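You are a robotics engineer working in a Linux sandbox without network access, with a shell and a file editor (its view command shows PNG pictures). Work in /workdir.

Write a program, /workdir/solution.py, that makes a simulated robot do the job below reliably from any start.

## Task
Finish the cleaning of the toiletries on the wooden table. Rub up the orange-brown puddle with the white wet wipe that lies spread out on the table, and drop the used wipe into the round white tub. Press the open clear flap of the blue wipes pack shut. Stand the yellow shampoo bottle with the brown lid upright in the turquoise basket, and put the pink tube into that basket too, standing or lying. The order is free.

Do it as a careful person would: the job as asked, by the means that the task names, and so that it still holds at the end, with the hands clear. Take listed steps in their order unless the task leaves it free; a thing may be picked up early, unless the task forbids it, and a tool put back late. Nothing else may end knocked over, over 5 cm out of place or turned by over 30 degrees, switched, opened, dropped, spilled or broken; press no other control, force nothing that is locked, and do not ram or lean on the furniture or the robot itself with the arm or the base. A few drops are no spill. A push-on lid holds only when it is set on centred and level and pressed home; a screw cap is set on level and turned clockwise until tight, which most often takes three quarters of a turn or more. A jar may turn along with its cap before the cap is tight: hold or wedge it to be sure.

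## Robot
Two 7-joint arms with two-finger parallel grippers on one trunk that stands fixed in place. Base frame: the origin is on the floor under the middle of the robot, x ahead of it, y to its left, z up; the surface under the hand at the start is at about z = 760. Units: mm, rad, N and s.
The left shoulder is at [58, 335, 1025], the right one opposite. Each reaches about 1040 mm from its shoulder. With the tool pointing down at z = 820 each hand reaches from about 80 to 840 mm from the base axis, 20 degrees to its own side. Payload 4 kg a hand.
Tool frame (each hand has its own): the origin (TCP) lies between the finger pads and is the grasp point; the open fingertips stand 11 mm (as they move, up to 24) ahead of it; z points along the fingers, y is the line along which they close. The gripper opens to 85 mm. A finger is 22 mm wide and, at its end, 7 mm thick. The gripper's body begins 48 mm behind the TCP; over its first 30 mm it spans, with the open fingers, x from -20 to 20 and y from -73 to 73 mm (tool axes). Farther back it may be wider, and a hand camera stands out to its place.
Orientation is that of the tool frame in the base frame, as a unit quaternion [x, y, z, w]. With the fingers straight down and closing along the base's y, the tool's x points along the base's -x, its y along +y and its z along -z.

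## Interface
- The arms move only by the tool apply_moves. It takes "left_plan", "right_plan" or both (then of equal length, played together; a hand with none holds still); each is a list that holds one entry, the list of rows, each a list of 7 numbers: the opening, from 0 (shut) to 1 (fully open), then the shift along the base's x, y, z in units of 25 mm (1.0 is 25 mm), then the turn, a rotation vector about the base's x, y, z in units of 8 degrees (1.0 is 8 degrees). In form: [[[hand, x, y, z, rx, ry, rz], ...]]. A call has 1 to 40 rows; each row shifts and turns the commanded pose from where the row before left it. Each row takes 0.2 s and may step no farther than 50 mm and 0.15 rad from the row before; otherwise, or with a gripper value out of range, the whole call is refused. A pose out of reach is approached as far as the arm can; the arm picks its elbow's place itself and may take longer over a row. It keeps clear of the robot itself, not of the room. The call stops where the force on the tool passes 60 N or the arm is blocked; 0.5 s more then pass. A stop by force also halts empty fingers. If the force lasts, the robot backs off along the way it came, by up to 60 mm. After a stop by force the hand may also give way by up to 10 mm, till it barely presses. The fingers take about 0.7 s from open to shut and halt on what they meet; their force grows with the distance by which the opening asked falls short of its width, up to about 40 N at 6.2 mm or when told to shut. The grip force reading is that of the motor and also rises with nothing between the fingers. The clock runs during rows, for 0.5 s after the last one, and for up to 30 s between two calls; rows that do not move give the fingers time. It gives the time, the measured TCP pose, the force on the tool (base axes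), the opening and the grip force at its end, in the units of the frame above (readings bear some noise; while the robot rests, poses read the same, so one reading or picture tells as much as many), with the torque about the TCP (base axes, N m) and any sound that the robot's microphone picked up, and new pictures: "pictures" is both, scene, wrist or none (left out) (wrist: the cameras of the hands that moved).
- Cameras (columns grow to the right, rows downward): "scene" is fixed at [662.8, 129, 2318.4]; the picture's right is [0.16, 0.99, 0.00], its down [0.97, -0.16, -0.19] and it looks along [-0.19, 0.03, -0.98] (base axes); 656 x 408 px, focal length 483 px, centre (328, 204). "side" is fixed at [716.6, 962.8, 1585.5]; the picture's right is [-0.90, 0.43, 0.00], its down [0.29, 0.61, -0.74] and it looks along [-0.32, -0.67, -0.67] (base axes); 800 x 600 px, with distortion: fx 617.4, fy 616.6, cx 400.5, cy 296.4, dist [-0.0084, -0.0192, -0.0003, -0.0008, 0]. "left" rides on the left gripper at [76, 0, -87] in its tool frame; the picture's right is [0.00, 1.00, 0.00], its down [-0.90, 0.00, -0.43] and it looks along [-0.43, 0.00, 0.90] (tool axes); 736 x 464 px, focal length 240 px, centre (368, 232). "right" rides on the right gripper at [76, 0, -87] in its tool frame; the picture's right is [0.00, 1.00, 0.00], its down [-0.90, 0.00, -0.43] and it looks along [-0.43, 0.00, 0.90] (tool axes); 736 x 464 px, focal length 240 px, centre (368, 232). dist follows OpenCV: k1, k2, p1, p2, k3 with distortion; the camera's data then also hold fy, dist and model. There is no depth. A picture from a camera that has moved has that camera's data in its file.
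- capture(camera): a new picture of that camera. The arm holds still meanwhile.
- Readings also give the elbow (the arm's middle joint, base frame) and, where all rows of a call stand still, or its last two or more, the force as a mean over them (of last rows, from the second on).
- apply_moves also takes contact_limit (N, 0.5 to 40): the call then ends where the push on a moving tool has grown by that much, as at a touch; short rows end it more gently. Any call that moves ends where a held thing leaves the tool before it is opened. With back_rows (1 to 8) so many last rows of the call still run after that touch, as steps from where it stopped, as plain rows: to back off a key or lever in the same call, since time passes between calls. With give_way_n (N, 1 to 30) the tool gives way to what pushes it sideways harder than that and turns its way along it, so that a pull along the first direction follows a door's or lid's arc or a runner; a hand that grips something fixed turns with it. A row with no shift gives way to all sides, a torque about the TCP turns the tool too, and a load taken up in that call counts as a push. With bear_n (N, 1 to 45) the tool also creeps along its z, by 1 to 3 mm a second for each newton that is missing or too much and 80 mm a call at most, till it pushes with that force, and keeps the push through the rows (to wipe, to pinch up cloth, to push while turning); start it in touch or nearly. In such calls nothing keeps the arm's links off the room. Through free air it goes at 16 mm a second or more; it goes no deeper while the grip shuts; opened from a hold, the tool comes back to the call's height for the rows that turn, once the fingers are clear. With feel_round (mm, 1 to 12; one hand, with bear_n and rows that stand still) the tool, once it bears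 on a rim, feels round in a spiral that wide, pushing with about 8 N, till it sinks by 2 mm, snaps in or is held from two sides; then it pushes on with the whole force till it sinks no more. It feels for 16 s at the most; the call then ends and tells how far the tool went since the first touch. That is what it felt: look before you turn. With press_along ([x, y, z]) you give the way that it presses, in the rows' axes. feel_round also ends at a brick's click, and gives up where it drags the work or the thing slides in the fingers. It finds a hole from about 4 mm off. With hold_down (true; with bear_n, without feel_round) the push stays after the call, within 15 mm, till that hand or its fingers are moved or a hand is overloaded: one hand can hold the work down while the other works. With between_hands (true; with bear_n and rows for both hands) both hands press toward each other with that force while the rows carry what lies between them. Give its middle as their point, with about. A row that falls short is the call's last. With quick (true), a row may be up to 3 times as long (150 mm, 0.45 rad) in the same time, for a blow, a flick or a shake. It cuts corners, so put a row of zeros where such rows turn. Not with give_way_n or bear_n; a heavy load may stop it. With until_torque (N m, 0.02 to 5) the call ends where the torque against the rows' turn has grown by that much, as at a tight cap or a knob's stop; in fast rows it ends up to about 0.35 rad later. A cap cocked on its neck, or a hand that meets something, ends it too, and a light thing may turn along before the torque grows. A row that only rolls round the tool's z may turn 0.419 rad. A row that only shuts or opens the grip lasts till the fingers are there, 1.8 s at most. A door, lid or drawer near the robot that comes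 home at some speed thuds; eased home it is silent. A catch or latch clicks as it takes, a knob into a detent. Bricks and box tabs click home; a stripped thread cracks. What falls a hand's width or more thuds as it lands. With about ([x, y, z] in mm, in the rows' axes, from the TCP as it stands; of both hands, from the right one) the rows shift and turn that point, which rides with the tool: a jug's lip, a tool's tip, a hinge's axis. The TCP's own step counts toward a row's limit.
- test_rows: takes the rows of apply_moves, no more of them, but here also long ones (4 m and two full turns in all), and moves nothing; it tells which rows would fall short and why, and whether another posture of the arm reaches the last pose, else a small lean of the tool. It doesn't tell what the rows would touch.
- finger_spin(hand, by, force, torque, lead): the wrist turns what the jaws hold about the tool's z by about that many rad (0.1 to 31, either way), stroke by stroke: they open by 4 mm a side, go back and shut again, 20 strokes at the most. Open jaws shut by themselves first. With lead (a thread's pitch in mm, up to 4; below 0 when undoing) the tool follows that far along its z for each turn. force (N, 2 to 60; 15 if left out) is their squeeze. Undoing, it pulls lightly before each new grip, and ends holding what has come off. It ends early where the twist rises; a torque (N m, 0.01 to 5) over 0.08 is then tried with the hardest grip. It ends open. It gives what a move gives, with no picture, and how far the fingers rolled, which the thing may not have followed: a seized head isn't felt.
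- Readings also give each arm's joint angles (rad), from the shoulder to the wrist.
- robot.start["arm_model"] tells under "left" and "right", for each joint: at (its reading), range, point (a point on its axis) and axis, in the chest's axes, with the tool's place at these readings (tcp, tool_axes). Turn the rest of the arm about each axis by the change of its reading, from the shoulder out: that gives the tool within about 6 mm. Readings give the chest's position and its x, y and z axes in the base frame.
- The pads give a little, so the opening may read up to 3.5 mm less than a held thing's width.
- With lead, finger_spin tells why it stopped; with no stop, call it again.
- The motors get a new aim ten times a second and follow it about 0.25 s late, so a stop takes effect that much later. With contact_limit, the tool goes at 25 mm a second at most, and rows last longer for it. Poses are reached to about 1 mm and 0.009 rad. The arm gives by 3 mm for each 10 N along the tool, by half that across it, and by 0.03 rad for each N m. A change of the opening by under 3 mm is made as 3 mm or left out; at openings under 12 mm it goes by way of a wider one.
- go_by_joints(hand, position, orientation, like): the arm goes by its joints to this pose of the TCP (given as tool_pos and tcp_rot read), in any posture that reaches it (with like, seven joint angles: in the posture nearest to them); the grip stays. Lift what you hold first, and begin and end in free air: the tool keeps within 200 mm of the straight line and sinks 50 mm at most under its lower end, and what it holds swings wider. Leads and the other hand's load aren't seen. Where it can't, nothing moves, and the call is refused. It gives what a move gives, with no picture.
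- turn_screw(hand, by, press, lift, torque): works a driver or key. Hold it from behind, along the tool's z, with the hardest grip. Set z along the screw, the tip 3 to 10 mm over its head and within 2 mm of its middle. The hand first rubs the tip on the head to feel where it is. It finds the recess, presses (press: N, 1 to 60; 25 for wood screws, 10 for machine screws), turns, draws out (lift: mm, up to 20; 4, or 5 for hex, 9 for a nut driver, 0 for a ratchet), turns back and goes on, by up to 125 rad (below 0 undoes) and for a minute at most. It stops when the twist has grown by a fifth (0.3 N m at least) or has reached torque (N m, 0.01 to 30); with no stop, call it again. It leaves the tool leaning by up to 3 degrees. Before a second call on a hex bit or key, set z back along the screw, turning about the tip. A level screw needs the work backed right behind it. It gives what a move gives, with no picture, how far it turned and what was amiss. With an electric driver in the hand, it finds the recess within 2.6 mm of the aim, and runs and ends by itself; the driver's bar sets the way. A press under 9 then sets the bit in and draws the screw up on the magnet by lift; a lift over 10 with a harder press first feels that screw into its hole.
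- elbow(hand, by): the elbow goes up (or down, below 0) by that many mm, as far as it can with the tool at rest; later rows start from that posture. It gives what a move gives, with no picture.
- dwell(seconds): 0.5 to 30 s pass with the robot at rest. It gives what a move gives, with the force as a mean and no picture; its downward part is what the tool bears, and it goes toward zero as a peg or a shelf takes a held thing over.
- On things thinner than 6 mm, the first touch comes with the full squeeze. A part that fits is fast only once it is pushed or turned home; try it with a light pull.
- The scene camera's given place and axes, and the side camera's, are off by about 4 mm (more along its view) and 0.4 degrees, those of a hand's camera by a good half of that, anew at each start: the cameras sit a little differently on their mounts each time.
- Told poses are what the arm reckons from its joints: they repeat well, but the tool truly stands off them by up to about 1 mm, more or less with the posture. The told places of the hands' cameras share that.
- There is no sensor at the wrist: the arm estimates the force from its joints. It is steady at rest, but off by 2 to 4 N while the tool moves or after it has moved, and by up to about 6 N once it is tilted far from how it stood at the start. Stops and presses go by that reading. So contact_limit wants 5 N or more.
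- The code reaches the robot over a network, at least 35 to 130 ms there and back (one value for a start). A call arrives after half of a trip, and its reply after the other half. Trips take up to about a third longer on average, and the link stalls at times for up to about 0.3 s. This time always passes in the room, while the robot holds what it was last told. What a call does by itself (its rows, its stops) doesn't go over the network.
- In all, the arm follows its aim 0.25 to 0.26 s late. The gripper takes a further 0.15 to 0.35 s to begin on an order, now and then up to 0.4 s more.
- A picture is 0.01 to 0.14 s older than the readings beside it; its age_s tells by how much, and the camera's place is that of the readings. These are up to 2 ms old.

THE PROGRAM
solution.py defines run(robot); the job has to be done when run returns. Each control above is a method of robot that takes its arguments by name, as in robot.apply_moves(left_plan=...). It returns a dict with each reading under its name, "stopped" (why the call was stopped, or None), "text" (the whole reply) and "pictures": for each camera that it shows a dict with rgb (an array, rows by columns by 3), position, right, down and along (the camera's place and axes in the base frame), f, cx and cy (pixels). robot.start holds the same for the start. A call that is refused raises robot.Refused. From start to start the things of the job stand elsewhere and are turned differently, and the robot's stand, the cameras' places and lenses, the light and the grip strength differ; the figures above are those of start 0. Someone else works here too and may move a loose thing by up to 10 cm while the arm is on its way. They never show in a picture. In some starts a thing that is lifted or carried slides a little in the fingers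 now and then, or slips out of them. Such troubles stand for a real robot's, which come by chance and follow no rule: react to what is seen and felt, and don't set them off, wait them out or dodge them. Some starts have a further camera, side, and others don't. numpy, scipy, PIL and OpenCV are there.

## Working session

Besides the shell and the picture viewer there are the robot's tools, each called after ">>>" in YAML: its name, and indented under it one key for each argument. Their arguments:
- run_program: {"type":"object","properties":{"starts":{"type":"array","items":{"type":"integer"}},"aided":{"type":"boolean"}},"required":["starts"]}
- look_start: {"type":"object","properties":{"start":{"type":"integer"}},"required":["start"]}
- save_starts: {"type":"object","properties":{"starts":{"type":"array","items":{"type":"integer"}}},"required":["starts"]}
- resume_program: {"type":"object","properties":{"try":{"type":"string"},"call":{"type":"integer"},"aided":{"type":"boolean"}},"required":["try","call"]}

Start 0 reads:
t: 0.0
left_tool_pos: [400.9, 225.3, 1134.6]
left_tcp_rot: [0.0, 1.0, 0.0, 0.0]
left_force: [0.0, 0.0, 0.0]
left_torque: [0.0, 0.0, 0.0]
left_opening: 85.1
left_grasp_force: 0.1
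left_joint angles: [-0.34, 0.155, -0.757, 1.449, 0.106, 1.578, 2.731]
left_elbow: [115.0, 356.9, 1441.1]
right_tool_pos: [453.6, -76.0, 1112.1]
right_tcp_rot: [0.001, 1.0, 0.0, 0.001]
right_force: [0.0, 0.0, 0.0]
right_torque: [0.0, 0.0, 0.0]
right_opening: 85.1
right_grasp_force: 0.1
right_joint angles: [0.358, 0.4, -0.351, 1.169, 0.134, 1.593, 2.461]
right_elbow: [212.9, -278.9, 1412.9]
chest position: [-0.2, -0.0, 1024.6]
chest axes: [[1.0, -0.0002, 0.0], [0.0002, 1.0, 0.0], [0.0, 0.0, 1.0]]
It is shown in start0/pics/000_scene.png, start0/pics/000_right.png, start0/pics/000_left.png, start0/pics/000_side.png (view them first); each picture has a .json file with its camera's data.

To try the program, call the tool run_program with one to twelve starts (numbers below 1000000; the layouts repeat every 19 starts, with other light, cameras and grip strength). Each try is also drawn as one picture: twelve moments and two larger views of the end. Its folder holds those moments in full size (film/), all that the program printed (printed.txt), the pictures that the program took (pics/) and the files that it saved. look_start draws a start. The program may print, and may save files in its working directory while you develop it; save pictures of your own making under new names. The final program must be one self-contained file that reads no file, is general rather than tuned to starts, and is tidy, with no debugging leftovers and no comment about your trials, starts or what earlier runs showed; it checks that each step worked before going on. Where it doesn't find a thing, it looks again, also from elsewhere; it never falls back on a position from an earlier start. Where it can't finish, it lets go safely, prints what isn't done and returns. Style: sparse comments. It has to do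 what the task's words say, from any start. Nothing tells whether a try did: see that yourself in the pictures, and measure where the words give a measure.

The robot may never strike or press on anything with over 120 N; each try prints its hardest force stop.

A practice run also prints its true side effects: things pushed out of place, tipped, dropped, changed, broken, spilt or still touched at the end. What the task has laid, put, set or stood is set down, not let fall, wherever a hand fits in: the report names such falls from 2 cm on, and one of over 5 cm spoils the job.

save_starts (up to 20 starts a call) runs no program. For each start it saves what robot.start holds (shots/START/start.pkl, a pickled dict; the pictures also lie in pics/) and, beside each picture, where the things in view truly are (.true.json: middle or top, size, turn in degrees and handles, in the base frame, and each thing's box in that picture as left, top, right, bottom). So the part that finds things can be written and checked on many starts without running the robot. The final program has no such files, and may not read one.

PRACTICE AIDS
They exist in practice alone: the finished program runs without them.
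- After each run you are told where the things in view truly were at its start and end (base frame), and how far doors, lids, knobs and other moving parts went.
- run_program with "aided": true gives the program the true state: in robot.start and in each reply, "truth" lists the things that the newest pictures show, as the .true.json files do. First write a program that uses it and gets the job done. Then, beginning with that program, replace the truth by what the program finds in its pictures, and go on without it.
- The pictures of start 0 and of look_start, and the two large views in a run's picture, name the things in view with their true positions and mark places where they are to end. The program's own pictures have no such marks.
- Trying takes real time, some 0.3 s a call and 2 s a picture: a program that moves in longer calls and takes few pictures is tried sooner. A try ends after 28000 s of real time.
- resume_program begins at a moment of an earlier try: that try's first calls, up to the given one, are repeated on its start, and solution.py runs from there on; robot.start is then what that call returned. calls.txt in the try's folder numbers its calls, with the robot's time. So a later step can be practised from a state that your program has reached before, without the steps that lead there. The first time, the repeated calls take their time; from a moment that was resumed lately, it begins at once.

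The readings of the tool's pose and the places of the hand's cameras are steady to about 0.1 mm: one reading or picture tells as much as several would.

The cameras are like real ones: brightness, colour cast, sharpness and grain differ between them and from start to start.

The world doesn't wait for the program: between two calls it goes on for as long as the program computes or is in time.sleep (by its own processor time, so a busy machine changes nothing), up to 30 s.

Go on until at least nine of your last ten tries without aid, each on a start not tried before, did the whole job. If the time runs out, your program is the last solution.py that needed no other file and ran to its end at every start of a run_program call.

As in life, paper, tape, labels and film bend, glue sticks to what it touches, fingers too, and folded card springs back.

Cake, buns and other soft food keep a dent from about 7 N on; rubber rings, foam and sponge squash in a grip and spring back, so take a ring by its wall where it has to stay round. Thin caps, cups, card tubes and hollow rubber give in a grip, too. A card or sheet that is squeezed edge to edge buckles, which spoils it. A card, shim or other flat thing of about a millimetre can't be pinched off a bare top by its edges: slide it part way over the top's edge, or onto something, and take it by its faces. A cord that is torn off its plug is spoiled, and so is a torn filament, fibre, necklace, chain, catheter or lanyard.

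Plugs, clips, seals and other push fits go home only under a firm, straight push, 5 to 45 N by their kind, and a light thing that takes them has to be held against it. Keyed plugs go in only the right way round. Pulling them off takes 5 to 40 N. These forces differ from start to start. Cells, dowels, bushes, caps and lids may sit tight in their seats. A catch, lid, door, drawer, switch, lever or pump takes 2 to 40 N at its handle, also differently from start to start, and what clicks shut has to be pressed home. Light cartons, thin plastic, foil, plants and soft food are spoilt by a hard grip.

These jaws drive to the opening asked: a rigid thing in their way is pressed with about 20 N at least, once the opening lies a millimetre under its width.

```bash
cd /workdir; ls -laR . | head -50; cat start0/pics/*.json; nproc; free -g; python3 -c "import numpy, scipy, cv2, PIL; print(numpy.__version__, scipy.__version__, cv2.__version__, PIL.__version__)"; python3 --version; pip list 2>/dev/null
```

```text
.:
total 16
drwxr-xr-x  4 agent agent 4096 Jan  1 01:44 .
drwxr-xr-x 22 root  root  4096 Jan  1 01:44 ..
drwxr-xr-x  2 agent agent 4096 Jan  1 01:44 pics
drwxr-xr-x  3 agent agent 4096 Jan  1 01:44 start0

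./pics:
total 8
drwxr-xr-x 2 agent agent 4096 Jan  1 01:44 .
drwxr-xr-x 4 agent agent 4096 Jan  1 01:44 ..

./start0:
total 12
drwxr-xr-x 3 agent agent 4096 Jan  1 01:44 .
drwxr-xr-x 4 agent agent 4096 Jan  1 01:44 ..
drwxr-xr-x 2 agent agent 4096 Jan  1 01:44 pics

./start0/pics:
total 2020
drwxr-xr-x 2 agent agent   4096 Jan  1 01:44 .
drwxr-xr-x 3 agent agent   4096 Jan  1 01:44 ..
-rw-r--r-- 1 agent agent    195 Jan  1  1970 000_left.json
-rw-r--r-- 1 agent agent 431205 Jan  1  1970 000_left.png
-rw-r--r-- 1 agent agent    195 Jan  1  1970 000_right.json
-rw-r--r-- 1 agent agent 492196 Jan  1  1970 000_right.png
-rw-r--r-- 1 agent agent    194 Jan  1  1970 000_scene.json
-rw-r--r-- 1 agent agent 423841 Jan  1  1970 000_scene.png
-rw-r--r-- 1 agent agent    277 Jan  1  1970 000_side.json
-rw-r--r-- 1 agent agent 684704 Jan  1  1970 000_side.png
{"position": [324.7, 225.5, 1221.7], "right": [-0.0006, 1.0, -0.0007], "down": [0.9026, 0.0008, 0.4304], "along": [0.4304, -0.0005, -0.9026], "f": 239.5, "cx": 368.0, "cy": 232.0, "age_s": 0.033}{"position": [378.9, -74.8, 1198.3], "right": [0.0002, 1.0, -0.0002], "down": [0.9024, -0.0001, 0.4308], "along": [0.4308, -0.0002, -0.9024], "f": 239.5, "cx": 368.0, "cy": 232.0, "age_s": 0.037}{"position": [662.8, 129.0, 2318.4], "right": [0.164, 0.9865, 0.0], "down": [0.9681, -0.1609, -0.1918], "along": [-0.1892, 0.0315, -0.9814], "f": 482.8, "cx": 328.0, "cy": 204.0, "age_s": 0.032}{"position": [716.6, 962.8, 1585.5], "right": [-0.9005, 0.4348, 0.0], "down": [0.2928, 0.6065, -0.7392], "along": [-0.3214, -0.6657, -0.6734], "f": 617.4, "cx": 400.5, "cy": 296.4, "fy": 616.6, "dist": [-0.0084, -0.0192, -0.0003, -0.0008, 0], "model": "radial", "age_s": 0.036}2
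               total        used        free      shared  buff/cache   available
Mem:               3           0           3           0           0           3
Swap:              0           0           0
2.3.5 1.16.1 4.12.0 12.3.0
Python 3.13.15
```

View /workdir/start0/pics/000_scene.png

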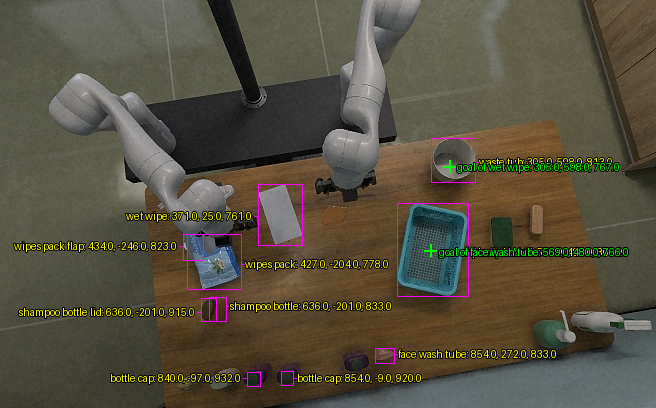

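View /workdir/start0/pics/000_right.png

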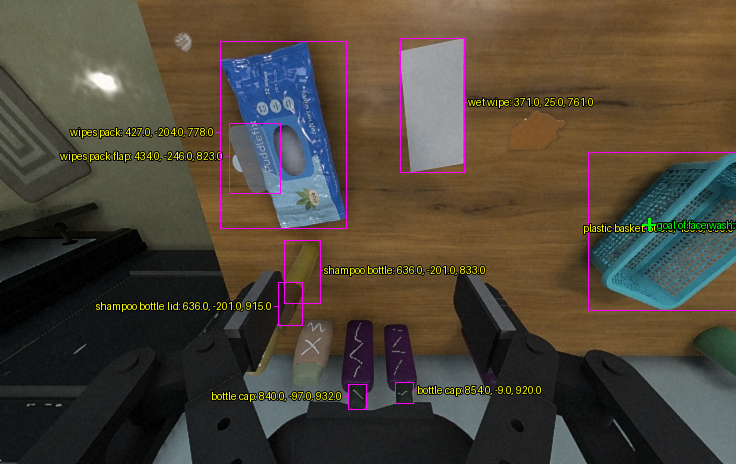

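View /workdir/start0/pics/000_left.png

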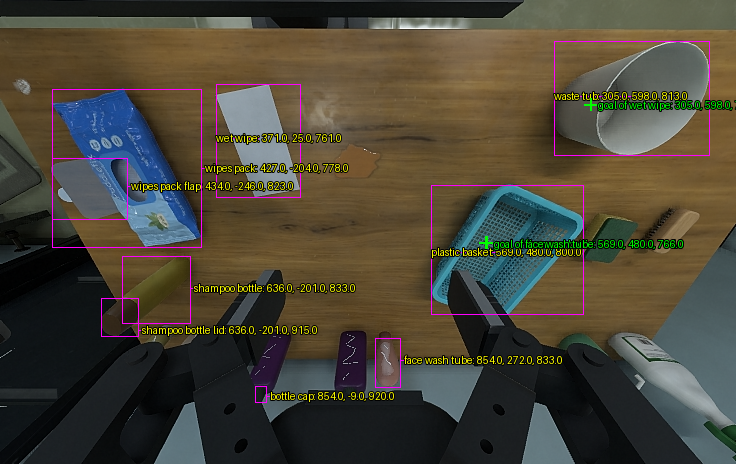

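View /workdir/start0/pics/000_side.png

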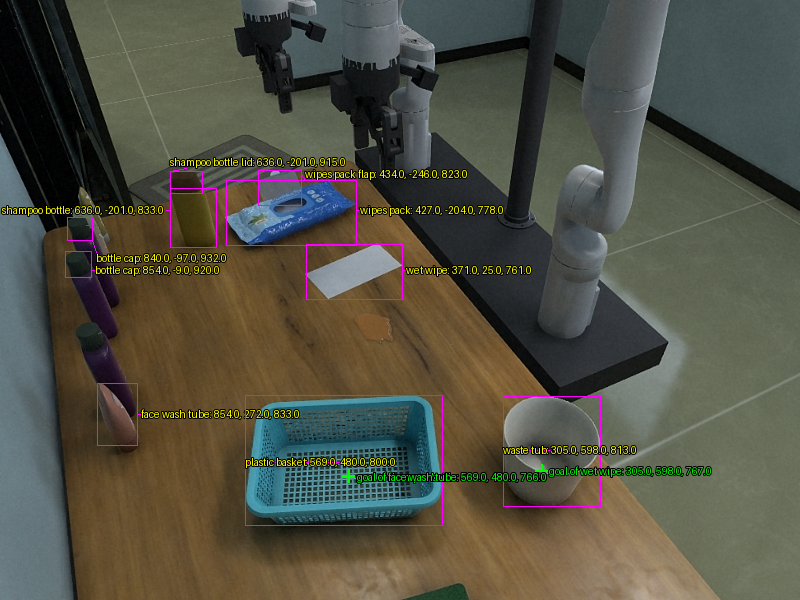

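>>> save_starts:
  starts: [0,1,2,3,4,5,6,7,8,9,10,11,12,13,14,15,16,17,18,19]

```text
shots/0: start.pkl, pics/000_scene.true.json, pics/000_right.true.json, pics/000_left.true.json, pics/000_side.true.json
shots/1: start.pkl, pics/000_scene.true.json, pics/000_right.true.json, pics/000_left.true.json, pics/000_side.true.json
shots/2: start.pkl, pics/000_scene.true.json, pics/000_right.true.json, pics/000_left.true.json, pics/000_side.true.json
shots/3: start.pkl, pics/000_scene.true.json, pics/000_right.true.json, pics/000_left.true.json, pics/000_side.true.json
shots/4: start.pkl, pics/000_scene.true.json, pics/000_right.true.json, pics/000_left.true.json, pics/000_side.true.json
shots/5: start.pkl, pics/000_scene.true.json, pics/000_right.true.json, pics/000_left.true.json, pics/000_side.true.json
shots/6: start.pkl, pics/000_scene.true.json, pics/000_right.true.json, pics/000_left.true.json, pics/000_side.true.json
shots/7: start.pkl, pics/000_scene.true.json, pics/000_right.true.json, pics/000_left.true.json, pics/000_side.true.json
shots/8: start.pkl, pics/000_scene.true.json, pics/000_right.true.json, pics/000_left.true.json, pics/000_side.true.json
shots/9: start.pkl, pics/000_scene.true.json, pics/000_right.true.json, pics/000_left.true.json, pics/000_side.true.json
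shots/10: start.pkl, pics/000_scene.true.json, pics/000_right.true.json, pics/000_left.true.json, pics/000_side.true.json
shots/11: start.pkl, pics/000_scene.true.json, pics/000_right.true.json, pics/000_left.true.json, pics/000_side.true.json
shots/12: start.pkl, pics/000_scene.true.json, pics/000_right.true.json, pics/000_left.true.json, pics/000_side.true.json
shots/13: start.pkl, pics/000_scene.true.json, pics/000_right.true.json, pics/000_left.true.json, pics/000_side.true.json
shots/14: start.pkl, pics/000_scene.true.json, pics/000_right.true.json, pics/000_left.true.json, pics/000_side.true.json
shots/15: start.pkl, pics/000_scene.true.json, pics/000_right.true.json, pics/000_left.true.json, pics/000_side.true.json
shots/16: start.pkl, pics/000_scene.true.json, pics/000_right.true.json, pics/000_left.true.json, pics/000_side.true.json
shots/17: start.pkl, pics/000_scene.true.json, pics/000_right.true.json, pics/000_left.true.json, pics/000_side.true.json
shots/18: start.pkl, pics/000_scene.true.json, pics/000_right.true.json, pics/000_left.true.json, pics/000_side.true.json
shots/19: start.pkl, pics/000_scene.true.json, pics/000_right.true.json, pics/000_left.true.json, pics/000_side.true.json
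```

```bash
cd /workdir; ls shots/0 shots/0/pics; cat shots/0/pics/000_scene.true.json; echo; cat shots/0/pics/000_left.true.json; echo; python3 -c "
import pickle
s=pickle.load(open('shots/0/start.pkl','rb'))
for k,v in s.items():
    if k=='pictures':
        for c,p in v.items(): print(c,{a:(b if a!='rgb' else b.shape) for a,b in p.items()})
    else: print(k,':',v)
"
```

```text
shots/0:
pics
start.pkl

shots/0/pics:
000_left.json
000_left.png
000_left.true.json
000_right.json
000_right.png
000_right.true.json
000_scene.json
000_scene.png
000_scene.true.json
000_side.json
000_side.png
000_side.true.json
{"time_s": 0.0, "things": [{"name": "wet wipe", "centre": [371.0, 25.0, 761.0], "corners": [[467.0, -1.0, 761.0], [451.0, 91.0, 760.0], [273.0, 61.0, 760.0], [289.0, -31.0, 761.0]], "top_z": 762.0, "own_corners": [[451.0, 91.0, 760.0], [273.0, 61.0, 760.0], [280.0, 24.0, 761.0], [457.0, 54.0, 761.0]], "lies_open": 0.66, "box": [258, 184, 302, 245]}, {"name": "waste tub", "centre": [305.0, 598.0, 813.0], "size": [132.0, 129.0, 105.0], "yaw": 102.0, "tilt": 0, "foot_top_z": [760.0, 865.0], "box": [431, 138, 475, 182]}, {"name": "wipes pack flap", "centre": [434.0, -246.0, 823.0], "handles": [[437.0, -264.0, 853.0]], "moves": "turns", "axis": [0.99, 0.17, 0.0], "pivot": [432.0, -232.0, 797.0], "now": 120.0, "shut_open": [0.0, 176.0], "box": [183, 234, 203, 260]}, {"name": "shampoo bottle", "centre": [636.0, -201.0, 833.0], "size": [69.0, 36.0, 147.0], "yaw": -23.0, "tilt": 0, "foot_top_z": [760.0, 907.0], "box": [209, 297, 226, 321]}, {"name": "basket", "top": [569.0, 480.0, 764.0], "size": [207.0, 129.0], "yaw": -22.0}, {"name": "face wash tube", "centre": [854.0, 272.0, 833.0], "size": [58.0, 34.0, 125.0], "yaw": -82.0, "tilt": 180, "foot_top_z": [770.0, 895.0], "box":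 [375, 348, 394, 363]}, {"name": "plastic basket", "centre": [569.0, 480.0, 800.0], "size": [262.0, 184.0, 80.0], "yaw": -22.0, "tilt": 0, "foot_top_z": [760.0, 840.0], "box": [397, 203, 468, 296]}, {"name": "shampoo bottle lid", "centre": [636.0, -201.0, 915.0], "handles": [[629.0, -218.0, 906.0]], "moves": "turns", "axis": [-0.92, 0.39, 0.0], "pivot": [642.0, -186.0, 900.0], "now": -0.0, "shut_open": [0.0, 150.0], "box": [201, 298, 216, 321]}, {"name": "wipes pack", "centre": [427.0, -204.0, 778.0], "size": [273.0, 128.0, 36.0], "yaw": -170.0, "tilt": 0, "foot_top_z": [760.0, 796.0], "box": [187, 234, 241, 289]}, {"name": "bottle cap", "centre": [840.0, -97.0, 932.0], "size": [32.0, 32.0, 30.0], "yaw": -90.0, "tilt": 0, "foot_top_z": [916.0, 947.0], "box": [247, 372, 260, 386]}, {"name": "bottle cap", "centre": [854.0, -9.0, 920.0], "size": [32.0, 32.0, 30.0], "yaw": -88.0, "tilt": 0, "foot_top_z": [904.0, 935.0], "box": [281, 371, 293, 385]}]}
{"time_s": 0.0, "things": [{"name": "wet wipe", "centre": [371.0, 25.0, 761.0], "corners": [[467.0, -1.0, 761.0], [451.0, 91.0, 760.0], [273.0, 61.0, 760.0], [289.0, -31.0, 761.0]], "top_z": 762.0, "own_corners": [[451.0, 91.0, 760.0], [273.0, 61.0, 760.0], [280.0, 24.0, 761.0], [457.0, 54.0, 761.0]], "lies_open": 0.66, "box": [216, 84, 300, 197]}, {"name": "waste tub", "centre": [305.0, 598.0, 813.0], "size": [132.0, 129.0, 105.0], "yaw": 102.0, "tilt": 0, "foot_top_z": [760.0, 865.0], "box": [554, 41, 709, 155]}, {"name": "wipes pack flap", "centre": [434.0, -246.0, 823.0], "handles": [[437.0, -264.0, 853.0]], "moves": "turns", "axis": [0.99, 0.17, 0.0], "pivot": [432.0, -232.0, 797.0], "now": 120.0, "shut_open": [0.0, 176.0], "box": [52, 158, 127, 219]}, {"name": "shampoo bottle", "centre": [636.0, -201.0, 833.0], "size": [69.0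, 36.0, 147.0], "yaw": -23.0, "tilt": 0, "foot_top_z": [760.0, 907.0], "box": [122, 256, 190, 323]}, {"name": "basket", "top": [569.0, 480.0, 764.0], "size": [207.0, 129.0], "yaw": -22.0}, {"name": "face wash tube", "centre": [854.0, 272.0, 833.0], "size": [58.0, 34.0, 125.0], "yaw": -82.0, "tilt": 180, "foot_top_z": [770.0, 895.0], "box": [375, 338, 400, 387]}, {"name": "plastic basket", "centre": [569.0, 480.0, 800.0], "size": [262.0, 184.0, 80.0], "yaw": -22.0, "tilt": 0, "foot_top_z": [760.0, 840.0], "box": [431, 185, 583, 314]}, {"name": "shampoo bottle lid", "centre": [636.0, -201.0, 915.0], "handles": [[629.0, -218.0, 906.0]], "moves": "turns", "axis": [-0.92, 0.39, 0.0], "pivot": [642.0, -186.0, 900.0], "now": -0.0, "shut_open": [0.0, 150.0], "box": [101, 298, 138, 336]}, {"name": "wipes pack", "centre": [427.0, -204.0, 778.0], "size": [273.0, 128.0, 36.0], "yaw": -170.0, "tilt": 0, "foot_top_z": [760.0, 796.0], "box": [52, 89, 201, 247]}, {"name": "bottle cap", "centre": [840.0, -97.0, 932.0], "size": [32.0, 32.0, 30.0], "yaw": -90.0, "tilt": 0, "foot_top_z": [916.0, 947.0]}, {"name": "bottle cap", "centre": [854.0, -9.0, 920.0], "size": [32.0, 32.0, 30.0], "yaw": -88.0, "tilt": 0, "foot_top_z": [904.0, 935.0], "box": [255, 386, 266, 402]}]}
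stopped : None
text : t: 0.0
left_tool_pos: [400.9, 225.3, 1134.6]
left_tcp_rot: [0.0, 1.0, 0.0, 0.0]
left_force: [0.0, 0.0, 0.0]
left_torque: [0.0, 0.0, 0.0]
left_opening: 85.1
left_grasp_force: 0.1
left_joint angles: [-0.34, 0.155, -0.757, 1.449, 0.106, 1.578, 2.731]
left_elbow: [115.0, 356.9, 1441.1]
right_tool_pos: [453.6, -76.0, 1112.1]
right_tcp_rot: [0.001, 1.0, 0.0, 0.001]
right_force: [0.0, 0.0, 0.0]
right_torque: [0.0, 0.0, 0.0]
right_opening: 85.1
right_grasp_force: 0.1
right_joint angles: [0.358, 0.4, -0.351, 1.169, 0.134, 1.593, 2.461]
right_elbow: [212.9, -278.9, 1412.9]
chest position: [-0.2, -0.0, 1024.6]
chest axes: [[1.0, -0.0002, 0.0], [0.0002, 1.0, 0.0], [0.0, 0.0, 1.0]]
t : 0.0
left_tool_pos : [400.9, 225.3, 1134.6]
left_tcp_rot : [0.0, 1.0, 0.0, 0.0]
left_force : [0.0, 0.0, 0.0]
left_torque : [0.0, 0.0, 0.0]
left_opening : 85.1
left_grasp_force : 0.1
left_joint angles : [-0.34, 0.155, -0.757, 1.449, 0.106, 1.578, 2.731]
left_elbow : [115.0, 356.9, 1441.1]
right_tool_pos : [453.6, -76.0, 1112.1]
right_tcp_rot : [0.001, 1.0, 0.0, 0.001]
right_force : [0.0, 0.0, 0.0]
right_torque : [0.0, 0.0, 0.0]
right_opening : 85.1
right_grasp_force : 0.1
right_joint angles : [0.358, 0.4, -0.351, 1.169, 0.134, 1.593, 2.461]
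right_elbow : [212.9, -278.9, 1412.9]
chest position : [-0.2, -0.0, 1024.6]
chest axes : [[1.0, -0.0002, 0.0], [0.0002, 1.0, 0.0], [0.0, 0.0, 1.0]]
scene {'position': array([ 662.8,  129. , 2318.4]), 'right': array([0.164 , 0.9865, 0.    ]), 'down': array([ 0.9681, -0.1609, -0.1918]), 'along': array([-0.1892,  0.0315, -0.9814]), 'f': 482.8, 'cx': 328.0, 'cy': 204.0, 'age_s': 0.032, 'rgb': (408, 656, 3)}
right {'position': array([ 378.9,  -74.8, 1198.3]), 'right': array([ 2.e-04,  1.e+00, -2.e-04]), 'down': array([ 9.024e-01, -1.000e-04,  4.308e-01]), 'along': array([ 4.308e-01, -2.000e-04, -9.024e-01]), 'f': 239.5, 'cx': 368.0, 'cy': 232.0, 'age_s': 0.037, 'rgb': (464, 736, 3)}
left {'position': array([ 324.7,  225.5, 1221.7]), 'right': array([-6.e-04,  1.e+00, -7.e-04]), 'down': array([9.026e-01, 8.000e-04, 4.304e-01]), 'along': array([ 4.304e-01, -5.000e-04, -9.026e-01]), 'f': 239.5, 'cx': 368.0, 'cy': 232.0, 'age_s': 0.033, 'rgb': (464, 736, 3)}
side {'position': array([ 716.6,  962.8, 1585.5]), 'right': array([-0.9005,  0.4348,  0.    ]), 'down': array([ 0.2928,  0.6065, -0.7392]), 'along': array([-0.3214, -0.6657, -0.6734]), 'f': 617.4, 'cx': 400.5, 'cy': 296.4, 'fy': 616.6, 'dist': array([-0.0084, -0.0192, -0.0003, -0.0008,  0.    ]), 'model': 'radial', 'age_s': 0.036, 'rgb': (600, 800, 3)}
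arm_model : {'left': {'at': [-0.33964, 0.15621, -0.75712, 1.44915, 0.10716, 1.57813, 2.73109], 'range': [[-3.05433, 3.05433], [-2.19911, 2.19911], [-3.05433, 3.05433], [0.03491, 2.53073], [-3.05433, 3.05433], [-2.04204, 2.04204], [-3.05433, 3.05433]], 'point': [[60.0, 330.0, -128.4], [58.2, 335.1, 0.0], [86.9, 352.0, 207.8], [115.3, 357.1, 416.3], [303.8, 268.0, 418.6], [400.9, 225.6, 419.4], [400.9, 225.4, 252.0]], 'axis': [[0.0, 0.0, -1.0], [-0.3331, 0.9429, 0.0], [0.1466, 0.0518, 0.9878], [0.3977, 0.9113, -0.1068], [0.9168, -0.3992, 0.0077], [0.3992, 0.9169, 0.0001], [0.0004, -0.0001, -1.0]], 'slides': [False, False, False, False, False, False, False], 'tcp': [400.9, 225.4, 109.9], 'tool_axes': [[-1.0, 0.0002, -0.0004], [0.0002, 1.0, -0.0001], [0.0004, -0.0001, -1.0]]}, 'right': {'at': [0.35779, 0.39916, -0.35151, 1.16989, 0.13456, 1.59349, 2.46022], 'range': [[-3.05433, 3.05433], [-2.19911, 2.19911], [-3.05433, 3.05433], [0.03491, 2.53073], [-3.05433, 3.05433], [-2.04204, 2.04204], [-3.05433, 3.05433]], 'point': [[60.0, -330.0, -128.4], [61.9, -335.0, 0.0], [140.7, -312.4, 193.8], [213.3, -278.8, 388.5], [371.2, -142.8, 394.3], [453.4, -76.1, 396.8], [453.5, -75.9, 229.4]], 'axis': [[0.0, 0.0, 1.0], [-0.3503, 0.9366, 0.0], [-0.364, -0.1361, -0.9214], [-0.626, 0.7682, 0.1338], [-0.777, -0.629, -0.0237], [-0.6292, 0.7772, -0.0004], [-0.001, -0.0003, 1.0]], 'slides': [False, False, False, False, False, False, False], 'tcp': [453.7, -75.8, 87.3], 'tool_axes': [[-1.0, 0.0009, -0.001], [0.0009, 1.0, 0.0003], [0.001, 0.0003, -1.0]]}}
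```

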